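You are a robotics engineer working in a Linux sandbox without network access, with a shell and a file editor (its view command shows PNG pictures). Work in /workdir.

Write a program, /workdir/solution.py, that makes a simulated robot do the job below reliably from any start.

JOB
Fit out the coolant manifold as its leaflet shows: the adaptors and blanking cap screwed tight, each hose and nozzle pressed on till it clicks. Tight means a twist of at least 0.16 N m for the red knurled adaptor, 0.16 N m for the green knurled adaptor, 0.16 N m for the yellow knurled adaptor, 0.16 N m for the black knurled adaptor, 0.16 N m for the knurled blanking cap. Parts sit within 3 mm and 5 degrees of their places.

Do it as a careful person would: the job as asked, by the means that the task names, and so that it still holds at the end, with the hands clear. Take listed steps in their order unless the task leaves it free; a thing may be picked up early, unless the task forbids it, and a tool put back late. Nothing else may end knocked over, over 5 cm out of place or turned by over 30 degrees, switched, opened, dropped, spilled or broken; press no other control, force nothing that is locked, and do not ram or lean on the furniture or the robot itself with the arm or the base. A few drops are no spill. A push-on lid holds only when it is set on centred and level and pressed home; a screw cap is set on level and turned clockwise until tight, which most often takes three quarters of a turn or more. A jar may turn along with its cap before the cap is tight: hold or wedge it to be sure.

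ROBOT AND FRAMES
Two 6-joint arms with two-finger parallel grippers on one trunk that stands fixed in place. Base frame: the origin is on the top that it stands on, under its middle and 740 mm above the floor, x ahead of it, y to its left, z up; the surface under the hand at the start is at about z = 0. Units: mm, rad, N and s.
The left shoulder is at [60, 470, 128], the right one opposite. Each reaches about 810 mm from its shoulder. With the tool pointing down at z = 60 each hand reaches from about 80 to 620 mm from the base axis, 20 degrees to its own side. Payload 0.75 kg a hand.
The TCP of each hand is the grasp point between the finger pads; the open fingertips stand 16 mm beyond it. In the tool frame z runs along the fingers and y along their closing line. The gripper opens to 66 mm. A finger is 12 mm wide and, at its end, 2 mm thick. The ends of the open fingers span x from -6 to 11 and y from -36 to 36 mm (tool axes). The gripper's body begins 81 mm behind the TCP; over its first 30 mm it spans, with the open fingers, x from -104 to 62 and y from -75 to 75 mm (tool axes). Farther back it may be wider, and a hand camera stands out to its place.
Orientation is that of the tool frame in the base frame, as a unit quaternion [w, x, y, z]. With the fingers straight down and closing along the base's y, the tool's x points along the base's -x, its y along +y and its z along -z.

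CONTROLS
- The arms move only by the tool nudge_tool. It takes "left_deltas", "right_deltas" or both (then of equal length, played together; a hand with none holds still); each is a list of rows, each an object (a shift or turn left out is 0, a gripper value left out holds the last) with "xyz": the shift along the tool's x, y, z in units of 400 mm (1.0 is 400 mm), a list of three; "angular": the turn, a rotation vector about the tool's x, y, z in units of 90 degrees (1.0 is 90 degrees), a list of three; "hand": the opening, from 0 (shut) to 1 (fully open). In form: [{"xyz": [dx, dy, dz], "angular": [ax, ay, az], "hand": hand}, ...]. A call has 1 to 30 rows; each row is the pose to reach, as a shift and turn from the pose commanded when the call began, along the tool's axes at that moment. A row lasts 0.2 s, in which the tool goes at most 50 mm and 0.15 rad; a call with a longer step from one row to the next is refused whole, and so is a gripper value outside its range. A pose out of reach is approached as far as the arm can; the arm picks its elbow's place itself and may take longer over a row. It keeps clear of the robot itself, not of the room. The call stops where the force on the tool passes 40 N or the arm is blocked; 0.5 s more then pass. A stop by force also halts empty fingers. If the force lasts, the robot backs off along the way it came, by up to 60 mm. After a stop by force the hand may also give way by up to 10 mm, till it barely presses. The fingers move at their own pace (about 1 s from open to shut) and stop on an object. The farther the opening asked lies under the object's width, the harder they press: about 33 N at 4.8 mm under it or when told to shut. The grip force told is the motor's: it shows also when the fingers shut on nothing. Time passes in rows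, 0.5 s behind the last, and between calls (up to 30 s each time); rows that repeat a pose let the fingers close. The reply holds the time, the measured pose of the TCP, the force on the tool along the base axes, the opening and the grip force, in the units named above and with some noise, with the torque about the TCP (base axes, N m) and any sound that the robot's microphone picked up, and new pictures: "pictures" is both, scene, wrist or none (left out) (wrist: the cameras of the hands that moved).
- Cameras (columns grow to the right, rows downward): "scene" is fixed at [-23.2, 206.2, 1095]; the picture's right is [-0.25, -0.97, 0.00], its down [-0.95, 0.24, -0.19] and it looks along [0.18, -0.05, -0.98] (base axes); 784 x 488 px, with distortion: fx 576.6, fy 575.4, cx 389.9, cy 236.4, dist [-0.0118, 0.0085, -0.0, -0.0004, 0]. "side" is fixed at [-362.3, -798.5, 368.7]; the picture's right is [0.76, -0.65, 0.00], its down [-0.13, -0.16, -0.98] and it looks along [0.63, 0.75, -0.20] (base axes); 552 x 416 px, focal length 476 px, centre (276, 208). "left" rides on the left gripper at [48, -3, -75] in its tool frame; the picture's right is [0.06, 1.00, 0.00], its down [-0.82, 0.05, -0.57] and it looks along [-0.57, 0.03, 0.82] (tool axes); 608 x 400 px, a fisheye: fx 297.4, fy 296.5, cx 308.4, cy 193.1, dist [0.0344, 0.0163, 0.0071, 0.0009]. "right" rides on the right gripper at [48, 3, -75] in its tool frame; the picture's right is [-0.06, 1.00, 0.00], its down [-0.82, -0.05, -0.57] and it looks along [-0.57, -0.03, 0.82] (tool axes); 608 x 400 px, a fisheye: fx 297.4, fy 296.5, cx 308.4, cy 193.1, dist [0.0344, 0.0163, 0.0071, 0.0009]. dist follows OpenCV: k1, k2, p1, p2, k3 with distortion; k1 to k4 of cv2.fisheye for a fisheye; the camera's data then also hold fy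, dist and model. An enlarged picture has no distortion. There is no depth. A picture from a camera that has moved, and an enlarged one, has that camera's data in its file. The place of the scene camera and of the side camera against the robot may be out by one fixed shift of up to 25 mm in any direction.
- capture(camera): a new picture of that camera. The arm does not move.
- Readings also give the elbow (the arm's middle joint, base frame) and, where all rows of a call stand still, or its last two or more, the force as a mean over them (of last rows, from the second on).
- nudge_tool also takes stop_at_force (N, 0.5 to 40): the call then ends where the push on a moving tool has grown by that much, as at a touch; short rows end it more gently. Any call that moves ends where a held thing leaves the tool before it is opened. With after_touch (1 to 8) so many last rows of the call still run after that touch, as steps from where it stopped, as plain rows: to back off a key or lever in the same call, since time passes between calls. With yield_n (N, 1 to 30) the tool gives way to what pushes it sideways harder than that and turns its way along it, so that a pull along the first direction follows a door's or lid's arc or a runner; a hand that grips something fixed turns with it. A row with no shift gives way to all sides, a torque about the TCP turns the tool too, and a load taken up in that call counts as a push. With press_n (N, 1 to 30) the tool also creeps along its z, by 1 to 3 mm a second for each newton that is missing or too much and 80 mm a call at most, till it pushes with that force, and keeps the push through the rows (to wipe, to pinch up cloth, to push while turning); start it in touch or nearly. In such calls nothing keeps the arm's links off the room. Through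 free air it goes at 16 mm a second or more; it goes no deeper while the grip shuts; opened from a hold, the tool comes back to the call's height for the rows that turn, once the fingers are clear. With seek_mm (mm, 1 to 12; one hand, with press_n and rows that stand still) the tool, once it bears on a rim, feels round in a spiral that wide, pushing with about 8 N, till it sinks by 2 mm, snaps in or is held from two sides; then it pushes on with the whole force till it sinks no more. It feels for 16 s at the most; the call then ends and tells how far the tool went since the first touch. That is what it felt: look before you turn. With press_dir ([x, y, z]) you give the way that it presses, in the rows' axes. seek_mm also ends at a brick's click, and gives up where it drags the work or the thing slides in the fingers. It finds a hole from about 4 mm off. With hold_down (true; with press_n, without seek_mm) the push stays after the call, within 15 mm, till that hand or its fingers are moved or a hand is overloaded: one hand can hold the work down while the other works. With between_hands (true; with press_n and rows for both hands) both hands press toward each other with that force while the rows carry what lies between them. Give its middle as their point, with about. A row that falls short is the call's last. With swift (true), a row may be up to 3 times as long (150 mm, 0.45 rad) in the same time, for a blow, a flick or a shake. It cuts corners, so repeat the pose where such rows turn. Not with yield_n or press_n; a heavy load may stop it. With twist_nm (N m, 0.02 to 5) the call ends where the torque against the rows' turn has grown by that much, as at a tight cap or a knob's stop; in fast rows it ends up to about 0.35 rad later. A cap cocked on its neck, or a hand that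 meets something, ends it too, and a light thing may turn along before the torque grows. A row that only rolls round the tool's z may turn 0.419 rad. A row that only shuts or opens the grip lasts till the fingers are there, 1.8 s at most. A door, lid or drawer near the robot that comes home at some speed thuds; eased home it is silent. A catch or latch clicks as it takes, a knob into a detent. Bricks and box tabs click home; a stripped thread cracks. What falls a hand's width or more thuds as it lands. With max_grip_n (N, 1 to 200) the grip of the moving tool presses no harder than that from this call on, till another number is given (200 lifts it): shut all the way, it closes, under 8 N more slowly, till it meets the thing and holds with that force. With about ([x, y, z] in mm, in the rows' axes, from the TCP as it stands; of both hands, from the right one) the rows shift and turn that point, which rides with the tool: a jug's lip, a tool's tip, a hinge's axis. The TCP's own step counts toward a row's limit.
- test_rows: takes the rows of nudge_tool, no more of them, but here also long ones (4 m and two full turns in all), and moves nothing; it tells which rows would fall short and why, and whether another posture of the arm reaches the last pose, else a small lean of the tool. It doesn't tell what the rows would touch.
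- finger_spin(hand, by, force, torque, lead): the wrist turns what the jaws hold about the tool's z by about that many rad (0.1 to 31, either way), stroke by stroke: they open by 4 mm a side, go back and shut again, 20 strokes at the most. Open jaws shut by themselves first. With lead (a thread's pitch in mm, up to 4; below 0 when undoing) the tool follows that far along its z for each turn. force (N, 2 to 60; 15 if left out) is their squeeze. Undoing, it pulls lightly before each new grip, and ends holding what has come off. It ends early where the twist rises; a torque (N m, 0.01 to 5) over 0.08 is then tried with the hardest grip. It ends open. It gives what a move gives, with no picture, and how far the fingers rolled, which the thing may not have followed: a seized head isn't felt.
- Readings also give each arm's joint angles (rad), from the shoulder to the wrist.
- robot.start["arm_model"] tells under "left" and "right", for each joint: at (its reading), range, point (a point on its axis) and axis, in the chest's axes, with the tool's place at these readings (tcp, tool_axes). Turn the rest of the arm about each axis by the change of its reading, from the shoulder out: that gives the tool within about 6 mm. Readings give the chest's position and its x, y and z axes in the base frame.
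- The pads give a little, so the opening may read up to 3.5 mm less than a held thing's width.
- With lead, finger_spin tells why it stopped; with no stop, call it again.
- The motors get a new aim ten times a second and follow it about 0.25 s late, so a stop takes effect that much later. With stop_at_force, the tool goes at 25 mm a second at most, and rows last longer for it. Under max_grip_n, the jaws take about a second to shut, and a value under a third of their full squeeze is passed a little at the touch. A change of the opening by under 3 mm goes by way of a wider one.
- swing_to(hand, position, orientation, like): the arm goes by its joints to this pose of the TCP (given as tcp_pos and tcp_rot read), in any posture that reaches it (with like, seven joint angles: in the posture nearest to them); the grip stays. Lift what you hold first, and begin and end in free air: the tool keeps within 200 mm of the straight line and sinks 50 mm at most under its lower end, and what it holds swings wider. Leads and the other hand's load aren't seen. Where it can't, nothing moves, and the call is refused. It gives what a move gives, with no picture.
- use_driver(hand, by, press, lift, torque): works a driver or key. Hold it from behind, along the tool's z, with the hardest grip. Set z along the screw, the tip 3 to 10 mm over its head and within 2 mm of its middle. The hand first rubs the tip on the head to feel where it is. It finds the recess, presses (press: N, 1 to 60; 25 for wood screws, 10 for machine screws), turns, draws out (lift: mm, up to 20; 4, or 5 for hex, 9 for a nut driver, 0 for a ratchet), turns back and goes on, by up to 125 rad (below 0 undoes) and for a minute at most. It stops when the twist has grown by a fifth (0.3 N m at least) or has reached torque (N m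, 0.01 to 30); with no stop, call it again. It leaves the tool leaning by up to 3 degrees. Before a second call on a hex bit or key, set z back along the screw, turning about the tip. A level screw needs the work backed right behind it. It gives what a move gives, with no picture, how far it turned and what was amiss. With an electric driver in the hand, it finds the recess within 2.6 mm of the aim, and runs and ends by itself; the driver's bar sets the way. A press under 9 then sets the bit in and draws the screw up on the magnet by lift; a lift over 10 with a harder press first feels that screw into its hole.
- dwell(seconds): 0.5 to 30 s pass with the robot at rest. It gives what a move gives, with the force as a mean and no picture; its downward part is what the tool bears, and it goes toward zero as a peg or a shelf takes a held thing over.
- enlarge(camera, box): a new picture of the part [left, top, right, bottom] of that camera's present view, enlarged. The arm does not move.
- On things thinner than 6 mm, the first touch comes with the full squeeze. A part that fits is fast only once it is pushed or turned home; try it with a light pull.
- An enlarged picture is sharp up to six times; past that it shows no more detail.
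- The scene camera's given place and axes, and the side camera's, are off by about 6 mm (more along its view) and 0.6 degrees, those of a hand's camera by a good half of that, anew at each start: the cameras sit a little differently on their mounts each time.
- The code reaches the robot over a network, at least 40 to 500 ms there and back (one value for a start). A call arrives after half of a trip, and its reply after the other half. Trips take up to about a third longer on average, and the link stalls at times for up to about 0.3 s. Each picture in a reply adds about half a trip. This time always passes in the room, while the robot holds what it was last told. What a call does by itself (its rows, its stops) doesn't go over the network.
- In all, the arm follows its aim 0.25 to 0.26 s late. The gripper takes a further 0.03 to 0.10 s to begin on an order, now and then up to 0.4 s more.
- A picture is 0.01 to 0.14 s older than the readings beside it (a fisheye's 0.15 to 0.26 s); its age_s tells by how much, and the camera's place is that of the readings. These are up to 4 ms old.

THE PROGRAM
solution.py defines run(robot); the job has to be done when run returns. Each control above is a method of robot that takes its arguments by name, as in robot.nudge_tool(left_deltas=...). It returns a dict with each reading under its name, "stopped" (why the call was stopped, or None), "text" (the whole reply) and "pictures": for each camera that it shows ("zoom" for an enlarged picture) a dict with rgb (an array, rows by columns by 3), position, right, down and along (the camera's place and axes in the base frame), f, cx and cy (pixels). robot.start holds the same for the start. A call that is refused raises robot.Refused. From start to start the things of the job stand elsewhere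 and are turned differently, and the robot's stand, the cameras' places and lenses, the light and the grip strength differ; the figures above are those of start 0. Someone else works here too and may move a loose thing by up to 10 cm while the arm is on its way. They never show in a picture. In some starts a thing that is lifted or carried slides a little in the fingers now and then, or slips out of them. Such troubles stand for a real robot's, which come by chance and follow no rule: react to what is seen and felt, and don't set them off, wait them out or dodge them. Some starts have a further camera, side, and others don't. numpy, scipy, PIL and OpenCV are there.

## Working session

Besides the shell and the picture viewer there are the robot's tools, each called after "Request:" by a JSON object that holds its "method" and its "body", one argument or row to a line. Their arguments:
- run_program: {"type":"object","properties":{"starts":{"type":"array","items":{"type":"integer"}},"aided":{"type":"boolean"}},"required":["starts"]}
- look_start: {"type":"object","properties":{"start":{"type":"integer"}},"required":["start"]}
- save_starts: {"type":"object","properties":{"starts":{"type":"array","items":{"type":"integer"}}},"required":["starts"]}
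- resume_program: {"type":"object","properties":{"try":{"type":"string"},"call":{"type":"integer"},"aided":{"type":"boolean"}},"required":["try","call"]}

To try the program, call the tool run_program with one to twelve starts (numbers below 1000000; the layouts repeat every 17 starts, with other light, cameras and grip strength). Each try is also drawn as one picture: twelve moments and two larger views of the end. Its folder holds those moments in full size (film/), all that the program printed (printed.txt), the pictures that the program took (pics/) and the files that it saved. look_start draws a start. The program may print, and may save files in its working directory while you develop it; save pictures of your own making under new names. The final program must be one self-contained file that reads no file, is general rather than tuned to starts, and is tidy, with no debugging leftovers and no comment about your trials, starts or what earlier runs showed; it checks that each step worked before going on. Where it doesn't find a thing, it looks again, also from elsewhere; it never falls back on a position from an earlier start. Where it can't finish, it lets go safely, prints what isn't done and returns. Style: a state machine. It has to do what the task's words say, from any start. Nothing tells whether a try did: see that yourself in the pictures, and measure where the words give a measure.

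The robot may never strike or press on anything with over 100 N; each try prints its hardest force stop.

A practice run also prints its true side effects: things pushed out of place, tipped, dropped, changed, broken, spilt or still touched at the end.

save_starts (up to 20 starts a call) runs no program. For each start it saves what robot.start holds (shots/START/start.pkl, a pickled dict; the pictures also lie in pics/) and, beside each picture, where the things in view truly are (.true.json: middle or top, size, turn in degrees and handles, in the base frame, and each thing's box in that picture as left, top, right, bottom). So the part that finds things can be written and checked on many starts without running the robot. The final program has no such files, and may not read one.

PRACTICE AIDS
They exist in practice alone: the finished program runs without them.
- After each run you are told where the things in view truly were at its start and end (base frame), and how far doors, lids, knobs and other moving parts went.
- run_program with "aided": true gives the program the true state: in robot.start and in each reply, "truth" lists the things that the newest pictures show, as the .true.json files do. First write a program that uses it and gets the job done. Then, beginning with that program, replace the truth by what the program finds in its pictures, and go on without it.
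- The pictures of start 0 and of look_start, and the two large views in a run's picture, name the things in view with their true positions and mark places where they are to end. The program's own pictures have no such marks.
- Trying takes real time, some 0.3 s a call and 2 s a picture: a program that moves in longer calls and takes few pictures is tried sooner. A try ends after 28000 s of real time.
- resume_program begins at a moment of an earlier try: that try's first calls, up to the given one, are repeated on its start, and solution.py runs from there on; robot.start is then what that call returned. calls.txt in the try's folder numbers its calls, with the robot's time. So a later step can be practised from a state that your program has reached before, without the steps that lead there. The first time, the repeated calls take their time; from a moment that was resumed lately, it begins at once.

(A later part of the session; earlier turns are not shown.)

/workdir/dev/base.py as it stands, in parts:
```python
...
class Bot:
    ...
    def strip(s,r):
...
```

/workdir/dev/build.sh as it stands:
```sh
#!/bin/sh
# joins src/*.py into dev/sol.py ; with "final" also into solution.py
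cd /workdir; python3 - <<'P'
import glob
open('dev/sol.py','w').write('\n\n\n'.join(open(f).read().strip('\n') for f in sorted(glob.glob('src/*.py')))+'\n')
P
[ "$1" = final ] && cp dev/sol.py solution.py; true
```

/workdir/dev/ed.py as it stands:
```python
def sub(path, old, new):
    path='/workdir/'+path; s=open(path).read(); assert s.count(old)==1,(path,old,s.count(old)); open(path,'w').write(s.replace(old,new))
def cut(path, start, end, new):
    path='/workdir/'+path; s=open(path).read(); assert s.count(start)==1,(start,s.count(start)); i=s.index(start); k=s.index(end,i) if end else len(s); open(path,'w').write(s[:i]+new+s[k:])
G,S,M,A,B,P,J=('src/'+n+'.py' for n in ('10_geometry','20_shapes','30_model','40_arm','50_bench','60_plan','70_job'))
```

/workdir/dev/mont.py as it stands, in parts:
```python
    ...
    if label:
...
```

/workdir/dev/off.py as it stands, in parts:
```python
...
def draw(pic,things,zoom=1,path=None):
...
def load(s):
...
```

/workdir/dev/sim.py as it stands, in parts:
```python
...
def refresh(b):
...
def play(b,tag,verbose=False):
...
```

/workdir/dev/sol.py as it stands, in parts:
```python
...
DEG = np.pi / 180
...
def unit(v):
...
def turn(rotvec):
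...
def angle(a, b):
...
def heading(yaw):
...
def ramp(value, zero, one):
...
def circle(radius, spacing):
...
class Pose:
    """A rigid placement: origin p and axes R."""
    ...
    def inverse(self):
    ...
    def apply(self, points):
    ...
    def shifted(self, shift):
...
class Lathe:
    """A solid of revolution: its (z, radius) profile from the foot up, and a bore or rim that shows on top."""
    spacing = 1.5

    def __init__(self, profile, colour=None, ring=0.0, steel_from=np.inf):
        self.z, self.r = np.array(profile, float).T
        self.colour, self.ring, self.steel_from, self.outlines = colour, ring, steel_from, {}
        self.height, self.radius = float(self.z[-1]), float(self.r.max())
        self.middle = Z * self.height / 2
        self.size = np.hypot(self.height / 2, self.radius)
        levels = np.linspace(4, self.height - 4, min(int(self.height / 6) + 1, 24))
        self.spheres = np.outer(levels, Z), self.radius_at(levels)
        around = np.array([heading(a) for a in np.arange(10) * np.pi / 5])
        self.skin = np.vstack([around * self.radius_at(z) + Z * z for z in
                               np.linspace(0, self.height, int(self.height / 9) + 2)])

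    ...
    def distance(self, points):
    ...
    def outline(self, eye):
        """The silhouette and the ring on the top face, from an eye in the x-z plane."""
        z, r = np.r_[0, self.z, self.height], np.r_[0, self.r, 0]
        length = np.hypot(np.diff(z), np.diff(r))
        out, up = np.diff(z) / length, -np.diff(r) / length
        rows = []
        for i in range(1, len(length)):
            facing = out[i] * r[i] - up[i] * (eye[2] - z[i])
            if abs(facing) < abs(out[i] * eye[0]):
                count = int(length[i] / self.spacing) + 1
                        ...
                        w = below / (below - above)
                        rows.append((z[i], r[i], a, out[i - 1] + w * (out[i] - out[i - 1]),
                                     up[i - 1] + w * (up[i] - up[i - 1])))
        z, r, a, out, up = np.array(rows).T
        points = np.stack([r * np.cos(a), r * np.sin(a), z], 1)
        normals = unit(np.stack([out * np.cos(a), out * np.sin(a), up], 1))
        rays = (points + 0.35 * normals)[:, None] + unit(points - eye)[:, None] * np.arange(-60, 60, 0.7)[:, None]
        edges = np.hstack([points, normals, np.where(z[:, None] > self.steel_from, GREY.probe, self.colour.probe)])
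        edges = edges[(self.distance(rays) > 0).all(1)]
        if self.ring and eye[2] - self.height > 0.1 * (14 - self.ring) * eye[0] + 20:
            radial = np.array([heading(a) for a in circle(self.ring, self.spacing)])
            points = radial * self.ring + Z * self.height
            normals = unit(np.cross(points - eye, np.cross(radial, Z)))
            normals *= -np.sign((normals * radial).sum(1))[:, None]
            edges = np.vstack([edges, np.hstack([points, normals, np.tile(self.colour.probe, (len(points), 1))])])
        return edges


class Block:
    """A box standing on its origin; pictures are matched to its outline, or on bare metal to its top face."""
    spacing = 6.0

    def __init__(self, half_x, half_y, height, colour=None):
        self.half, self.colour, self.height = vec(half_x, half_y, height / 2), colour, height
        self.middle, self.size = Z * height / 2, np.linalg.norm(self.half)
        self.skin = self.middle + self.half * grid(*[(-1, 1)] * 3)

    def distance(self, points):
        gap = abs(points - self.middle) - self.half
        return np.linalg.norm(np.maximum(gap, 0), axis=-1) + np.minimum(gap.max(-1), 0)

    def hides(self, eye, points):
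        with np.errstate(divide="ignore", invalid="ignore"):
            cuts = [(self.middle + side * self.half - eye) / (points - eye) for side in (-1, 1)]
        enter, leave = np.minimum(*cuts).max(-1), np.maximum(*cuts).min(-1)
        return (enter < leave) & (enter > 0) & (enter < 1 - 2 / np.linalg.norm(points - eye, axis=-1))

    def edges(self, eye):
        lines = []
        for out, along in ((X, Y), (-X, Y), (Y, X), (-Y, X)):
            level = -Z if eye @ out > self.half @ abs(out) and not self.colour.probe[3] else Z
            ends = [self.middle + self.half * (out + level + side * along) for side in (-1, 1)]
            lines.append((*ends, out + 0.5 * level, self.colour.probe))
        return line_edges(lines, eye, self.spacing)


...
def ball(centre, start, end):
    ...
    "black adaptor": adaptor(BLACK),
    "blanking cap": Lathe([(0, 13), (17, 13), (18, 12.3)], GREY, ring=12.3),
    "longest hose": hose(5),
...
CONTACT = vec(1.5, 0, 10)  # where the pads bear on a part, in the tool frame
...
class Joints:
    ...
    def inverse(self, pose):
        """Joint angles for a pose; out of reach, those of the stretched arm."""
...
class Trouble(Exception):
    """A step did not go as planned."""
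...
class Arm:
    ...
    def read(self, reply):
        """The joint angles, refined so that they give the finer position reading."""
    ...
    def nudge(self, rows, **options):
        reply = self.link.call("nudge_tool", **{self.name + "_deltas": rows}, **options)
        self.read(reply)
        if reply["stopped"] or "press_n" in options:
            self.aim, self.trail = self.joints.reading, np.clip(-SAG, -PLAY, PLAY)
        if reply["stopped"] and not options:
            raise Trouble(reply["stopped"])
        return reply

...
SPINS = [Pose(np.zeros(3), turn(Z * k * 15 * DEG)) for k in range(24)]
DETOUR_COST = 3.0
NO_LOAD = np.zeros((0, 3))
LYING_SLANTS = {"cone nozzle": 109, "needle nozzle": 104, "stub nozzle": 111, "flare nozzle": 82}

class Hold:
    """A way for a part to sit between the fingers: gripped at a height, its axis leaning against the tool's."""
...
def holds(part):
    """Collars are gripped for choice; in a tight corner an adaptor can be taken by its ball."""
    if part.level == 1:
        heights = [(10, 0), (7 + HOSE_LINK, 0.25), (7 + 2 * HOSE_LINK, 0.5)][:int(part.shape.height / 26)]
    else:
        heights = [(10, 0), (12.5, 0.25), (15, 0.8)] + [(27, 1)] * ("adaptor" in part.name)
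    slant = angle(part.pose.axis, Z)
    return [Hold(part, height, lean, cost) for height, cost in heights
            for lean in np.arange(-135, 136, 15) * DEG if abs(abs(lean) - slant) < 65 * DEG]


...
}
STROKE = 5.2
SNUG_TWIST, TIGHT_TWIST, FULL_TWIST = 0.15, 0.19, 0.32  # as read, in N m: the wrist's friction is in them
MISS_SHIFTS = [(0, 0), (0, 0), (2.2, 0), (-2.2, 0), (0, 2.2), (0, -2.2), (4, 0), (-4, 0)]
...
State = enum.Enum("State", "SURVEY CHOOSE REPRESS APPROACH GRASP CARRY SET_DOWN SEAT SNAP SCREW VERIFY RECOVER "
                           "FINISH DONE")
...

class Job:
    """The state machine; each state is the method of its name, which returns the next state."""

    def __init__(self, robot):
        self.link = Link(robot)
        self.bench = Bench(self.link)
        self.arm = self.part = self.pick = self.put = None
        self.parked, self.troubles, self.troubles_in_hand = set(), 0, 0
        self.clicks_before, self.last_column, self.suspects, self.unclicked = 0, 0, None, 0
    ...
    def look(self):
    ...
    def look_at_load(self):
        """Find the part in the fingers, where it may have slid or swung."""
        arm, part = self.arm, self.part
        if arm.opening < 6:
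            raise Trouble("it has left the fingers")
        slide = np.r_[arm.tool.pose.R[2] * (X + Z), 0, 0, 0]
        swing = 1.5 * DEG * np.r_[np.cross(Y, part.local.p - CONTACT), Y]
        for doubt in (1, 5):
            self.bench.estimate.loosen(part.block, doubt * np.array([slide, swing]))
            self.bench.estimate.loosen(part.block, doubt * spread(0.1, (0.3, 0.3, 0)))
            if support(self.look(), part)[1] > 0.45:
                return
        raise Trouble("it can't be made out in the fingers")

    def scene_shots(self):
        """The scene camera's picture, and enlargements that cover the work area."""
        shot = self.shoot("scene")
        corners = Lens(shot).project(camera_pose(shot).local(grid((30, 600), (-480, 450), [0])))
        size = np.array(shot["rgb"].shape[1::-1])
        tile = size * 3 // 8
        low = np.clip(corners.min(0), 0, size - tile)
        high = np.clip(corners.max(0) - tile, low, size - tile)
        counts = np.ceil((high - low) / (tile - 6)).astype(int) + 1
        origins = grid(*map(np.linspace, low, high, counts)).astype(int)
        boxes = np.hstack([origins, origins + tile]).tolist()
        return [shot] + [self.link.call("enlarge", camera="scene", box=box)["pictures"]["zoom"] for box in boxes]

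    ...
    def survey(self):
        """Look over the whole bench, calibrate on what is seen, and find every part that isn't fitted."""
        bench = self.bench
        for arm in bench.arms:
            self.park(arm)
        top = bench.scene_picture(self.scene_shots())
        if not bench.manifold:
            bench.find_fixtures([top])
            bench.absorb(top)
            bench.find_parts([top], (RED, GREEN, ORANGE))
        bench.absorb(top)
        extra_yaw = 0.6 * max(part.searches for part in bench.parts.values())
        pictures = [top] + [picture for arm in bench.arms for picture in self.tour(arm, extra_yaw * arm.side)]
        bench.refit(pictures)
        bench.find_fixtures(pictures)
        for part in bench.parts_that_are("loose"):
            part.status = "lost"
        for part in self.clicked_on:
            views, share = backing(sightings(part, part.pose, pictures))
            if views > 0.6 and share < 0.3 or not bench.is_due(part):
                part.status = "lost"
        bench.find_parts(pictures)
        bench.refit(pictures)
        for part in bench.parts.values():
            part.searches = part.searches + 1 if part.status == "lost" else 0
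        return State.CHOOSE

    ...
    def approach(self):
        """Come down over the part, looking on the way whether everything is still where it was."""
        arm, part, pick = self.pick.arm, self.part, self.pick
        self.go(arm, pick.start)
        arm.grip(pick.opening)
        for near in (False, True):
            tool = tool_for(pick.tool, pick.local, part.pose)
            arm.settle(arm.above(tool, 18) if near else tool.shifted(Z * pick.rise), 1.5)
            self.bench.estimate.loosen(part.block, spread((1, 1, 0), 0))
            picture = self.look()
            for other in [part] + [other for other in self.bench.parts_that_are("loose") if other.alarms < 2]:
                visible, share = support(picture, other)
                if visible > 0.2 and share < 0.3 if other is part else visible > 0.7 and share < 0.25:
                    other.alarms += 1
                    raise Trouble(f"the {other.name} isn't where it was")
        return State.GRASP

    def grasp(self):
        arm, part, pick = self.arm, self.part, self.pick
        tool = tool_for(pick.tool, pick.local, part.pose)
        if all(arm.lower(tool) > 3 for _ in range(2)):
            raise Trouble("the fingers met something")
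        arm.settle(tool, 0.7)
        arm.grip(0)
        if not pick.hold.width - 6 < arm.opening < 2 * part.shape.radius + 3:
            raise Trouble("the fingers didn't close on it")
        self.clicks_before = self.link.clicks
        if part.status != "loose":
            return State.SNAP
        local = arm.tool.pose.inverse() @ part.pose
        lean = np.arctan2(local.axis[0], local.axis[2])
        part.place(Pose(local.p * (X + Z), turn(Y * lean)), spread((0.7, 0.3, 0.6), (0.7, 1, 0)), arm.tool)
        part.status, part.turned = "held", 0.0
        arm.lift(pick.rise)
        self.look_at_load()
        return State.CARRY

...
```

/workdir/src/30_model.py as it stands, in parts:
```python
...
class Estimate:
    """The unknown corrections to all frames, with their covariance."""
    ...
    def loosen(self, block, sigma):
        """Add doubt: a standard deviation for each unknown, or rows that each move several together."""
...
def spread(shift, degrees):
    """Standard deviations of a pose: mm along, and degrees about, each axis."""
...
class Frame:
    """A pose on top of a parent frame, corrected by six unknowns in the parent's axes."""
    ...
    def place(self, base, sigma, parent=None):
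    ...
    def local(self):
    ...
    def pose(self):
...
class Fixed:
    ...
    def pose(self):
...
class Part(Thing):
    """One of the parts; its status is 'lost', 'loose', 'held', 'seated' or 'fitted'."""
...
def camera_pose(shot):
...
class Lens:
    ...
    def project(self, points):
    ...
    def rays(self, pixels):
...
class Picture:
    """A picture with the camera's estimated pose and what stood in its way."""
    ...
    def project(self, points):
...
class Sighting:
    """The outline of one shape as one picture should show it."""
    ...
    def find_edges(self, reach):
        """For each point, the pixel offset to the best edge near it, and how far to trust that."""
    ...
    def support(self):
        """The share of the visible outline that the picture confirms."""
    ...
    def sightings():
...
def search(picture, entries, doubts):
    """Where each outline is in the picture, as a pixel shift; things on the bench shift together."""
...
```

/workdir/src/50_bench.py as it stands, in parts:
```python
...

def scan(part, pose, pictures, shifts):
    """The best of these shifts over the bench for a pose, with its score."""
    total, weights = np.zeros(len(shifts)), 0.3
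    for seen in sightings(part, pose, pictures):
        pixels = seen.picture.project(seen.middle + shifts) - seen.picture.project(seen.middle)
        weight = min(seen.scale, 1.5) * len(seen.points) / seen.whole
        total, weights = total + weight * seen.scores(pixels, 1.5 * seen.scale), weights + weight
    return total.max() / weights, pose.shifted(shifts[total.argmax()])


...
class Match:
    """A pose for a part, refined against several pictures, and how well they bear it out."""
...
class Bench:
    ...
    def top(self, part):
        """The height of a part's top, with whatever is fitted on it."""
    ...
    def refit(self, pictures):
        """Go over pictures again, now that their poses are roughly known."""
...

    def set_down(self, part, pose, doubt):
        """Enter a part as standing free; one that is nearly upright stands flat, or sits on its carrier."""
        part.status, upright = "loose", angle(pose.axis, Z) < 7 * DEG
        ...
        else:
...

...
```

View /workdir/runs/034_start64/film.png

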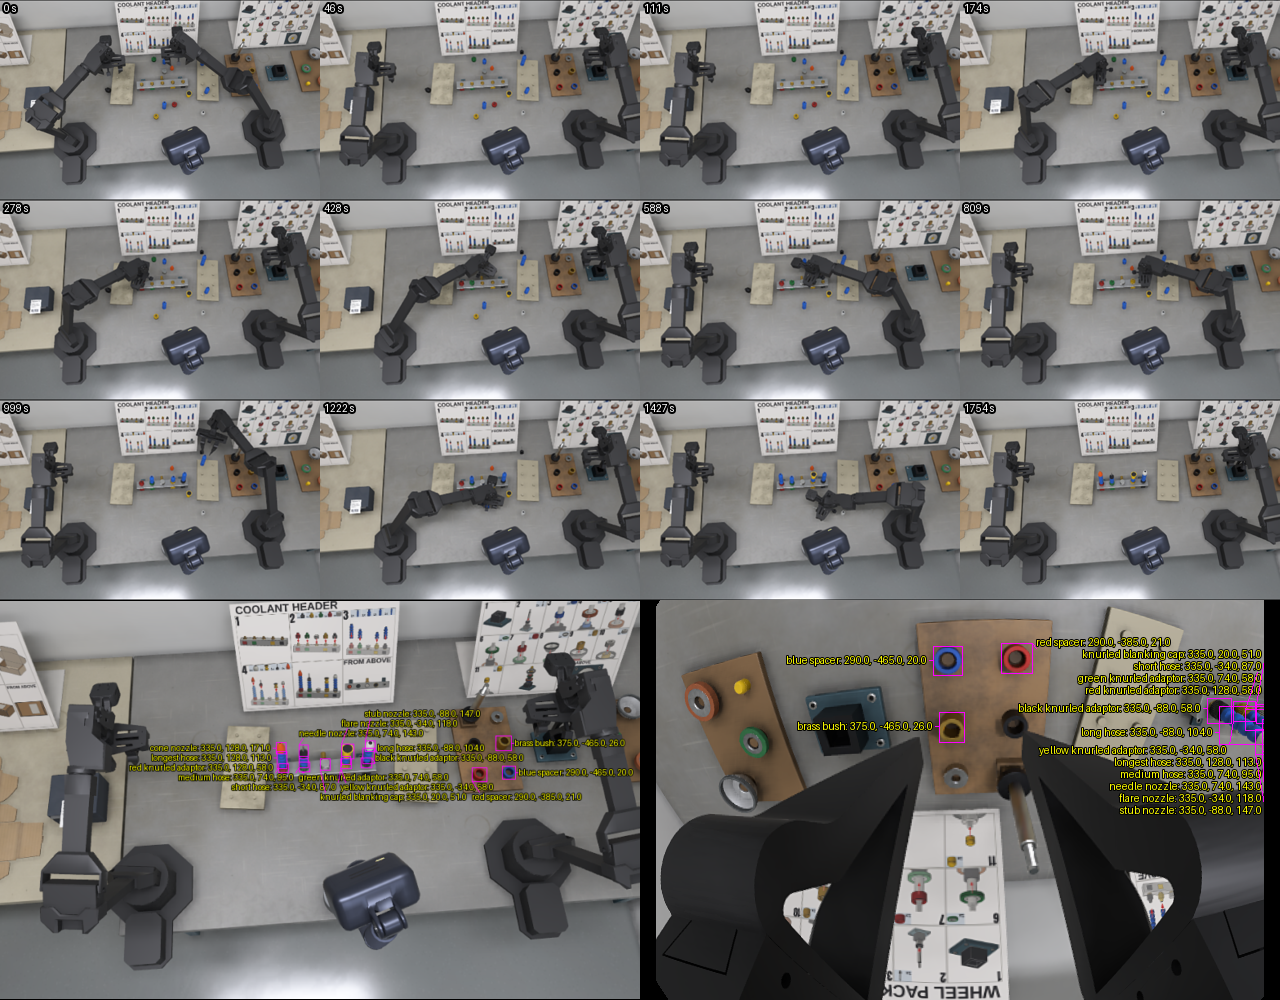

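```bash
cd /workdir/runs/034_start64/pics; python3 /workdir/dev/mont.py 3 500 722_right.png 725_right.png 736_right.png 738_right.png 741_right.png 768_right.png 772_right.png 777_right.png 837_left.png 840_left.png 886_left.png 888_left.png; awk '$1>700 && $1<765' ../calls.txt | tr '\n' ';' | sed 's/nudge_tool/n/g; s/ s / /g'
```

```text
701 1039.5 n;702 1040.4 n;703 1041.2 n;704 1042.1 n;705 1043.1 n;706 1045.7 n;707 1048.4 n;708 1051.1 n;709 1053.3 n;710 1055.0 n;711 1060.6 n;712 1066.1 n;713 1067.8 n;714 1068.0 capture;715 1068.5 capture;716 1070.5 n;717 1071.8 n;718 1072.0 capture;719 1072.5 capture;720 1074.5 n;721 1076.8 n;722 1076.9 capture;723 1077.5 capture;724 1078.7 n;725 1079.6 n;726 1080.4 n;727 1081.3 n;728 1082.1 n;729 1083.0 n;730 1083.9 n;731 1084.7 n;732 1085.6 n;733 1086.5 n;734 1087.5 n;735 1088.4 n;736 1089.3 n;737 1090.1 n;738 1091.4 n;739 1094.1 n;740 1099.6 n;741 1101.8 n;742 1102.0 capture;743 1102.3 enlarge;744 1102.5 enlarge;745 1102.8 enlarge;746 1103.0 enlarge;747 1105.7 n;748 1108.0 n;749 1108.2 capture;750 1111.0 n;751 1111.1 capture;752 1114.5 n;753 1114.6 capture;754 1119.7 n;755 1119.9 capture;756 1125.8 n;757 1128.6 n;758 1128.8 capture;759 1133.1 n;760 1133.2 capture;761 1135.1 n;762 1140.0 n;763 1143.0 n;764 1143.1 capture;
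```

View /workdir/v/a.png

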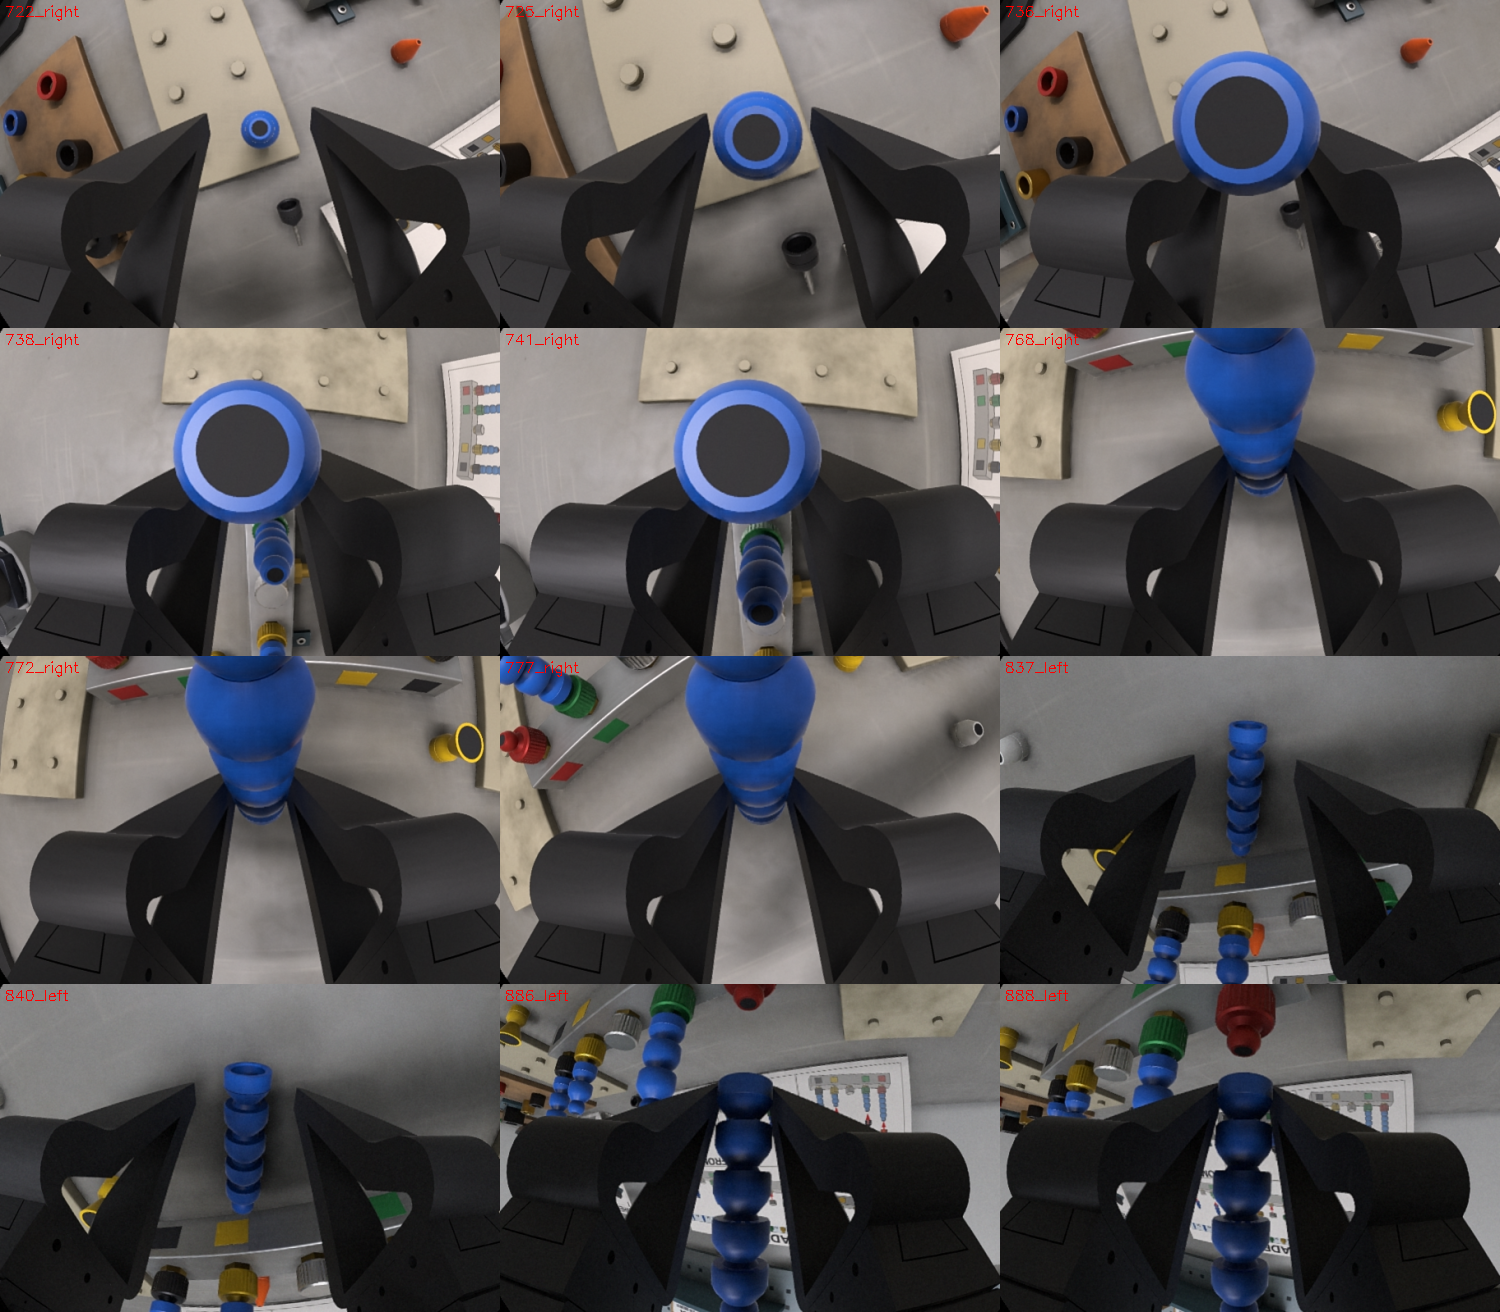

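```bash
cd /workdir; cat > dev/leans.py <<'E'
import sys,re,collections
R=collections.defaultdict(list)
for run in sys.argv[1:]:
    try: L=open(run+'/log.txt').read().split('\n')
    except OSError: continue
    cur=None
    for l in L:
        m=re.search(r'plan (\w+ \w+) (\w+) at.*tilt (\d+) lean (-?\d+) h (\d+).* (fit$|bench)',l.replace("('bench'",' bench'))
        if m: cur=dict(k=(m[1] if 'hose' in m[1] else m[1].split()[1],int(m[4])),n=0,seat=False,run=run[-11:],share=[])
        elif cur and '] SEAT' in l: cur['seat']=True
        elif cur and cur['seat'] and ' lower n' in l: cur['n']+=1
        elif cur and cur['seat'] and ('VERIFY' in l or 'TROUBLE' in l):
            R[cur['k']].append(str(cur['n'])+('T' if 'TROUBLE' in l else '')); cur=None
for k in sorted(R): print(k,' '.join(R[k]))
E
python3 dev/leans.py runs/02[4-9]_* runs/03[0-3]_*; cat dev/sim.py
```

```text
('adaptor', -45) 1 1 1
('adaptor', -30) 1 2 1 1 1
('adaptor', -15) 1 1T 1 1 1 1 2 1 1
('adaptor', 0) 1 1 1 1 1 1 1 1 1 1 1 1 1 1 1 1 1 1 1 1 1 1 1 1 1 1 1 1 1 1 1 1 1 1 1 1 1 1 1 1 1 1 1 1 1 1 1 1 1 1 1 1 1
('adaptor', 15) 1 1 1 1 1 1 1 1 1 1
('cap', -15) 1
('cap', 0) 1 1 1 1 1 1 1 1 1 1 1 1 1 1 1 1 1 1 1
('cap', 15) 1
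('long hose', -15) 1
('long hose', 0) 1 1 1 1 1 1 1 1 1 1 1 1 1
('long hose', 15) 1 1 1 1
('longest hose', -30) 2 1 1 1 1 1 1
('longest hose', 30) 1 1 1 1 1 1
('longest hose', 45) 1 1 1 1 1
('medium hose', -15) 1 1 1 1
('medium hose', 0) 1 1 1 1 1 1 1 1
('medium hose', 15) 1 1 1 1 1
('medium hose', 30) 1
('medium hose', 45) 1
('nozzle', -45) 1 1 1
('nozzle', -30) 1 1 1 1 1 1
('nozzle', -15) 1 1 1 1 1 1 1 1 1 1 1
('nozzle', 0) 1 1 1 1 1 1T 1 1 1 1 1 1 1 1 1 1 1 1 1 1 1 1 1 1 1 1 1 1 1 1 1 1 1 1 1 1 1 1 1 1 1 1 1 1
('nozzle', 15) 1 1 1 1 1
('nozzle', 30) 1 1
('nozzle', 45) 1
('short hose', -15) 1 1 1
('short hose', 0) 1 1 1 1 1 1 1 1 1 1 1 1 1
('short hose', 15) 1 1
('short hose', 45) 1
# plays the whole job on a surveyed bench with perfect execution, to test the planner: sim.py LAYOUT...
import sys,time; sys.path.insert(0,'/workdir/dev')
import spy,sol; from sol import *
class L: clicks=pops=0
def refresh(b):
    for p in b.parts.values(): p.overlap=9.0 if p.level else 5.8
    w=[t for t in b.fixtures if t.shape is WHEEL_BOARD][0]
    keep=[t for t in b.fixtures if not(isinstance(t,Fixed) and (t.parent is w or t.parent is b.manifold and t.shape.height<100))]
    keep=b.fixed_on(keep[0].parent,ON_ROBOT_STAND)+keep[3:]
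    b.fixtures=keep+b.fixed_on(b.manifold,ON_MANIFOLD)+b.fixed_on(w,ON_WHEEL_BOARD)+[Fixed(SHEET,WHEEL_SHEET_EDGE@SHEET_LEAN,w)]
def play(b,tag,verbose=False):
    job=Job.__new__(Job); job.link=L(); job.bench=b; job.suspects=None; job.unclicked=0; out=[]; t0=time.time(); worst=0
    for p in b.parts.values(): p.searches=9
    for step in range(80):
        t1=time.process_time(); st=job.choose(); worst=max(worst,time.process_time()-t1)
        if st is State.FINISH: break
        if st is State.CHOOSE: out.append('noplan'); continue
        p,k,u=job.part,job.pick,job.put; a=k.arm; lean=np.arctan2(-k.local.axis[0],-k.local.axis[2])/DEG
        a.joints.reading=a.reach(tool_down(vec(270,450*a.side,300),0)); a.opening=k.opening
        r1=Planner(b).route(a,a.joints.reading,a.reach(k.start),k.opening,NO_LOAD)
        p.place(k.local,np.zeros(6),a.tool); p.status='held'; a.joints.reading=a.reach(k.tool.shifted(Z*k.rise)); a.opening=k.hold.width
        r2=Planner(b).route(a,a.joints.reading,a.reach(u.start),k.opening,k.local.apply(p.shape.skin))
        sl=angle(u.target.axis,Z)/DEG
        if verbose or not u.onto_carrier or k.cost>2.4 or u.cost>2.4 or r1 is None or r2 is None:
            out.append(f"{p.name} {a.name[0]} l{lean:.0f} h{np.linalg.norm(k.local.p-CONTACT):.0f} {k.cost:.1f}+{u.cost:.1f} "+('fit' if u.onto_carrier else f'to{u.target.p[:2].round()}t{sl:.0f}')+' NOROUTE1'*(r1 is None)+' NOROUTE2'*(r2 is None))
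        if u.onto_carrier: b.fit_on(p); job.link.clicks+=p.level>0
        else: b.set_down(p,Pose(u.target.p*(X+Y)) if sl<45 else u.target,1)
        if u.onto_carrier and p.level==2:
            h=b.carrier(p); g=Planner(b).regrip(h)
            if not g or g.cost>2.4: out.append(f'regrip {h.name} {g and round(g.cost,1)}')
    print(tag,'%.0fs worst %.0f'%(time.time()-t0,worst),'LEFT '+str([p.name for p in b.parts.values() if p.status!='fitted']) if len(b.parts_that_are('fitted'))<13 else '','; '.join(out),flush=True)
if __name__=='__main__':
    for s in map(int,sys.argv[1:]):
        b,truth=spy.load(f'/workdir/benches/b{s}.gz'); refresh(b); play(b,s,len(sys.argv)==2)
```

```bash
cd /workdir; cat > /tmp/e4.py <<'E'
import sys; sys.path.insert(0,'/workdir/dev')
from ed import *
sub(S,'''    """A solid of revolution: its (z, radius) profile from the foot up, and a bore or rim that shows on top."""
    spacing = 1.5

    def __init__(self, profile, colour=None, ring=0.0, steel_from=np.inf):
        self.z, self.r = np.array(profile, float).T
        self.colour, self.ring, self.steel_from, self.outlines = colour, ring, steel_from, {}
''','''    """A solid of revolution: its (z, radius) profile from the foot up, and the rings that show on its ends."""
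    spacing = 1.5

    def __init__(self, profile, colour=None, ring=0.0, foot_rings=(), steel_from=np.inf):
        self.z, self.r = np.array(profile, float).T
        self.colour, self.ring, self.foot_rings, self.steel_from = colour, ring, foot_rings, steel_from
        self.outlines = {}
''')
sub(S,'''"""The silhouette and the ring on the top face, from an eye in the x-z plane."""''','''"""The silhouette and the rings on the nearer end, from an eye in the x-z plane."""''')
cut(S,'''        edges = edges[(self.distance(rays) > 0).all(1)]''','''class Block:''','''        edges = [edges[(self.distance(rays) > 0).all(1)]]
        if self.ring and eye[2] - self.height > 0.1 * (14 - self.ring) * eye[0] + 20:
            edges.append(self.ring_edges(self.ring, self.height, eye))
        if -eye[2] > 0.3 * eye[0] + 20:
            edges += [self.ring_edges(radius, 0, eye) for radius in self.foot_rings]
        return np.vstack(edges)

    def ring_edges(self, radius, z, eye):
        radial = np.array([heading(a) for a in circle(radius, self.spacing)])
        points = radial * radius + Z * z
        normals = unit(np.cross(points - eye, np.cross(radial, Z)))
        normals *= -np.sign((normals * radial).sum(1))[:, None]
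        return np.hstack([points, normals, np.tile(self.colour.probe, (len(points), 1))])


''')
sub(S,'''GREY, ring=12.3),''','''GREY, ring=12.3, foot_rings=(6.6, 13)),''')
E
python3 /tmp/e4.py; dev/build.sh; cat runs/034_start60/pics/290_left.json; cat > /tmp/bore.py <<'E'
import sys,json; sys.path.insert(0,'/workdir/dev')
from off import *
def pic(f):
    d=json.load(open(f+'.json')); d=dict(d.get('camera',d)) if not 'f' in d else d; d['rgb']=cv2.imread(f+'.png')[...,::-1].copy()
    for k in ('position','right','down','along'): d[k]=np.array(d[k],float)
    e=Estimate(); return Picture(d,Frame(e,camera_pose(d),np.zeros(6))),e
ims=[]
for n,px,dist in ((290,(327,131),112),(288,(323,109),142),(302,(326,163),95),(413,(328,110),140)):
    p,e=pic(f'/workdir/runs/034_start60/pics/{n}_left'); cap=Part(e,'blanking cap',2,0)
    mid=p.pose.apply(p.lens.rays(np.array(px,float))*dist); pose=Pose(mid+Z*9,turn(X*np.pi))
    for k in range(3): pose=Match(cap,pose,[p],spread(8,3)).pose
    print(n,pose.p,pose.axis)
    for r in np.arange(5.4,7.7,.3).tolist()+[12,12.3,12.6,13]:
        class R:
            spacing,middle,size=1.5,np.zeros(3),7
            edges=staticmethod(lambda eye: cap.shape.ring_edges(r,0,eye))
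        s=Sighting(p,R,pose); o,t=s.find_edges(1.2); print(' %.1f:%.2f/%+.2f'%(r,t.mean(),-np.median(o)/s.scale),end='')
    print(); cap.place(pose,np.zeros(6)); im=draw(p,[cap],4); c=(p.project(cap.middle)*4).astype(int); ims.append(im[c[1]-200:c[1]+200,c[0]-200:c[0]+200])
cv2.imwrite('/workdir/v/a.png',np.hstack(ims))
E
python3 /tmp/bore.py
```

```text
{"position": [196.6, 53.8, 116.7], "right": [0.9674, 0.2532, 0.0028], "down": [0.2036, -0.7841, 0.5863], "along": [0.1506, -0.5666, -0.8101], "f": 297.4, "cx": 308.4, "cy": 193.1, "fy": 296.5, "dist": [0.0344, 0.0163, 0.0071, 0.0009], "model": "fisheye", "age_s": 0.229}290 [214.4  12.9  22.4] [-0. -0. -1.]
 5.4:0.50/+0.49 5.7:0.68/+0.30 6.0:0.64/+0.30 6.3:0.63/+0.34 6.6:0.74/+0.23 6.9:0.75/-0.00 7.2:0.67/-0.15 7.5:0.62/-0.45 12.0:0.34/+0.79 12.3:0.48/+0.60 12.6:0.70/+0.41 13.0:0.83/+0.07
288 [215.3  12.4  17.4] [ 0.1 -0.2 -1. ]
 5.4:0.42/+0.98 5.7:0.43/+0.68 6.0:0.47/+0.60 6.3:0.61/+0.52 6.6:0.77/+0.22 6.9:0.86/-0.11 7.2:0.70/-0.34 7.5:0.51/-0.52 12.0:0.12/+0.97 12.3:0.34/+0.68 12.6:0.67/+0.37 13.0:0.83/-0.00
302 [213.4  14.1  65. ] [ 0.   0.1 -1. ]
 5.4:0.42/+0.56 5.7:0.52/+0.37 6.0:0.69/+0.23 6.3:0.73/-0.00 6.6:0.59/-0.22 6.9:0.49/+0.15 7.2:0.56/+0.34 7.5:0.77/+0.07 12.0:0.19/+0.82 12.3:0.46/+0.60 12.6:0.72/+0.30 13.0:0.82/-0.07
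413 [278.6  65.3  72.9] [-0. -0. -1.]
 5.4:0.15/+0.98 5.7:0.30/+0.75 6.0:0.50/+0.52 6.3:0.61/+0.30 6.6:0.68/+0.30 6.9:0.72/+0.26 7.2:0.76/-0.00 7.5:0.78/-0.15 12.0:0.13/+0.94 12.3:0.33/+0.67 12.6:0.61/+0.38 13.0:0.79/-0.00
```

View /workdir/v/a.png

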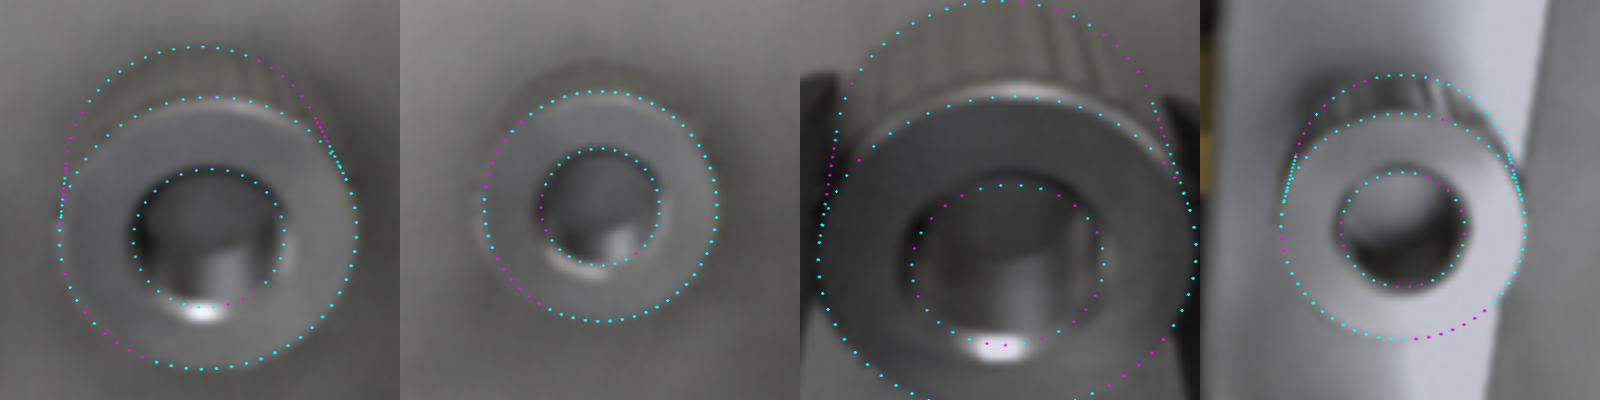

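```bash
cd /workdir; cat > /tmp/e5.py <<'E'
import sys; sys.path.insert(0,'/workdir/dev')
from ed import *
sub(S,'foot_rings=(6.6, 13)','foot_rings=(6.9, 13)')
sub(B,'''def scan(part, pose, pictures, shifts):''','''def bore_shown(part, pose, pictures):
    """How strongly the pictures speak for, or against, a hole in the foot of a part with this pose."""
    return sum((seen.find_edges(1.2)[1] - 0.4) @ (np.linalg.norm(seen.points - pose.p, axis=1) < 8)
               for seen in sightings(part, pose, pictures))


def scan(part, pose, pictures, shifts):''')
sub(B,'''    def set_down(self, part, pose, doubt):''','''    def reverse_cap(self, pictures):
        """The cap's outline is alike either way round: turn it in the model if its bore shows at the other end."""
        cap = self.parts["blanking cap"]
        other_way = cap.pose @ Pose(Z * cap.shape.height, turn(X * np.pi))
        wrong = cap.status == "loose" and bore_shown(cap, other_way, pictures) > bore_shown(cap, cap.pose, pictures) + 4
        if wrong:
            self.set_down(cap, other_way, 2)
        return wrong

    def set_down(self, part, pose, doubt):''')
sub(J,'''        bench.refit(pictures)
        for part in bench.parts.values():''','''        bench.refit(pictures)
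        bench.reverse_cap(pictures)
        for part in bench.parts.values():''')
sub(J,'''                    raise Trouble(f"the {other.name} isn't where it was")
''','''                    raise Trouble(f"the {other.name} isn't where it was")
            if part.shape.foot_rings and self.bench.reverse_cap([picture]):
                return State.CHOOSE
''')
cut(J,'''        for doubt in (1, 5):''','''    def scene_shots''','''        for doubt in (1, 5):
            before = part.local
            self.bench.estimate.loosen(part.block, doubt * np.array([slide, swing]))
            self.bench.estimate.loosen(part.block, doubt * spread(0.1, (0.3, 0.3, 0)))
            picture = self.look()
            if support(picture, part)[1] > 0.45:
                return
            part.place(swung(part, before, picture), IN_FINGERS, arm.tool)
        raise Trouble("it can't be made out in the fingers")

''')
sub(J,'''spread((0.7, 0.3, 0.6), (0.7, 1, 0)), arm.tool)''','''IN_FINGERS, arm.tool)''')
sub(J,'''STROKE = 5.2
''','''IN_FINGERS = spread((0.7, 0.3, 0.6), (0.7, 1, 0))
STROKE = 5.2
''')
sub(J,'''class Job:''','''def swung(part, local, picture):
    """The pose in the tool that fits a picture best, of those that a held part can swing to between the pads."""
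    tool = picture.pose @ picture.camera.local.inverse()

    def fit(pose):
        seen = Sighting(picture, part.shape, tool @ pose, part)
        return seen.find_edges(2.5)[1].mean() - 0.15 * angle(pose.axis, local.axis) if seen else 0.0

    return max((Pose(CONTACT, turn(Y * a)) @ local.shifted(-CONTACT) for a in np.arange(-80, 81, 2) * DEG), key=fit)


class Job:''')
sub(P,'''    slant = angle(part.pose.axis, Z)
    return [Hold(part, height, lean, cost) for height, cost in heights
''','''    slant, blinding = angle(part.pose.axis, Z), 2 * ramp(part.shape.height, 55, 95)
    return [Hold(part, height, lean, cost + blinding * ramp(abs(lean - CAMERA_LEAN), 25 * DEG, 5 * DEG))
            for height, cost in heights
''')
sub(P,'''    """Collars are gripped for choice; in a tight corner an adaptor can be taken by its ball."""''','''    """Collars are gripped for choice, else an adaptor's ball; a tall part had better not point at the camera."""''')
sub(P,'''DETOUR_COST = 3.0
''','''DETOUR_COST = 3.0
CAMERA_LEAN = -29 * DEG
''')
E
python3 /tmp/e5.py; dev/build.sh; cat > /tmp/simh.py <<'E'
import sys; sys.path.insert(0,'/workdir/dev')
from sim import *
import io,contextlib
for s in map(int,sys.argv[1:]):
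    b,truth=spy.load(f'/workdir/benches/b{s}.gz'); refresh(b)
    for p in b.parts.values(): p.alarms=0
    f=io.StringIO()
    with contextlib.redirect_stdout(f): play(b,s,True)
    t=f.getvalue().strip(); print(t.split(' ')[:4],'LEFT' in t,[x for x in t.split('; ') if 'long' in x and 'hose' in x or 'NOROUTE' in x],flush=True)
E
ls benches | head -40 | tr '\n' ' '; export OMP_NUM_THREADS=1 OPENBLAS_NUM_THREADS=1; (python3 /tmp/simh.py 0 1 2 3 4 5 6 7 8 > /tmp/a.txt 2>&1 & python3 /tmp/simh.py 9 10 11 12 13 14 15 16 > /tmp/b.txt 2>&1; wait); cat /tmp/a.txt /tmp/b.txt
```

```text
b0.gz b1.gz b10.gz b11.gz b12.gz b13.gz b14.gz b15.gz b16.gz b2.gz b3.gz b4.gz b5.gz b6.gz b7.gz b8.gz b9.gz p0.gz p1.gz p10.gz p11.gz p12.gz p13.gz p14.gz p15.gz p16.gz p2.gz p3.gz p4.gz p5.gz p6.gz p7.gz p8.gz p9.gz ['0', '10s', 'worst', '1'] False ['long hose l l-0 h25 0.5+0.2 fit', 'longest hose l l30 h25 1.6+0.8 fit']
['1', '12s', 'worst', '2'] False ['long hose r l90 h25 0.5+6.9 to[ 180. -184.]t90', 'long hose r l45 h10 1.7+1.8 fit', 'longest hose r l30 h42 1.5+1.4 fit']
['2', '14s', 'worst', '2'] False ['long hose r l15 h25 0.8+0.3 fit', 'longest hose r l45 h25 2.0+1.7 fit']
['3', '26s', 'worst', '3'] False ['long hose r l15 h25 0.8+0.3 fit', 'longest hose r l30 h42 1.5+1.3 fit']
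['4', '14s', 'worst', '2'] False ['long hose r l-0 h25 0.5+0.0 fit', 'longest hose r l30 h42 1.5+1.3 fit']
['5', '16s', 'worst', '2'] False ['long hose r l-0 h10 0.4+0.2 fit', 'longest hose r l-0 h25 0.5+0.6 to[245. -30.]t0', 'longest hose l l-0 h25 0.5+0.0 fit']
['6', '35s', 'worst', '3'] False ['long hose r l-0 h10 0.4+0.2 fit', 'longest hose r l30 h42 1.5+1.3 fit']
['7', '16s', 'worst', '3'] False ['long hose r l-0 h10 0.2+0.2 fit', 'longest hose r l30 h25 1.3+0.9 fit']
['8', '23s', 'worst', '4'] False ['long hose r l-0 h42 0.7+0.0 fit', 'longest hose r l30 h42 1.5+1.3 fit']
['9', '19s', 'worst', '2'] False ['long hose r l-0 h10 0.2+0.2 fit', 'longest hose r l45 h25 2.0+1.7 fit']
['10', '12s', 'worst', '1'] False ['long hose r l-0 h10 0.2+0.2 fit', 'longest hose r l30 h42 1.5+1.3 fit']
['11', '19s', 'worst', '3'] False ['long hose l l-0 h10 0.7+0.2 fit', 'longest hose l l30 h25 1.7+0.8 fit']
['12', '12s', 'worst', '1'] False ['long hose r l-0 h10 0.2+0.2 fit', 'longest hose r l30 h42 1.5+1.3 fit']
['13', '15s', 'worst', '2'] False ['long hose r l-0 h10 0.2+0.2 fit', 'longest hose r l30 h25 1.3+1.2 fit']
['14', '32s', 'worst', '4'] False ['long hose r l15 h42 1.3+0.3 fit', 'longest hose r l-0 h25 0.5+0.7 to[185. -45.]t0', 'longest hose l l-0 h25 0.4+0.0 fit']
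['15', '15s', 'worst', '2'] False ['long hose r l-0 h10 0.2+0.5 fit', 'longest hose l l30 h25 1.7+0.8 fit']
['16', '20s', 'worst', '2'] False ['long hose r l-0 h25 0.5+0.0 fit', 'longest hose r l30 h42 1.5+1.3 fit']
```

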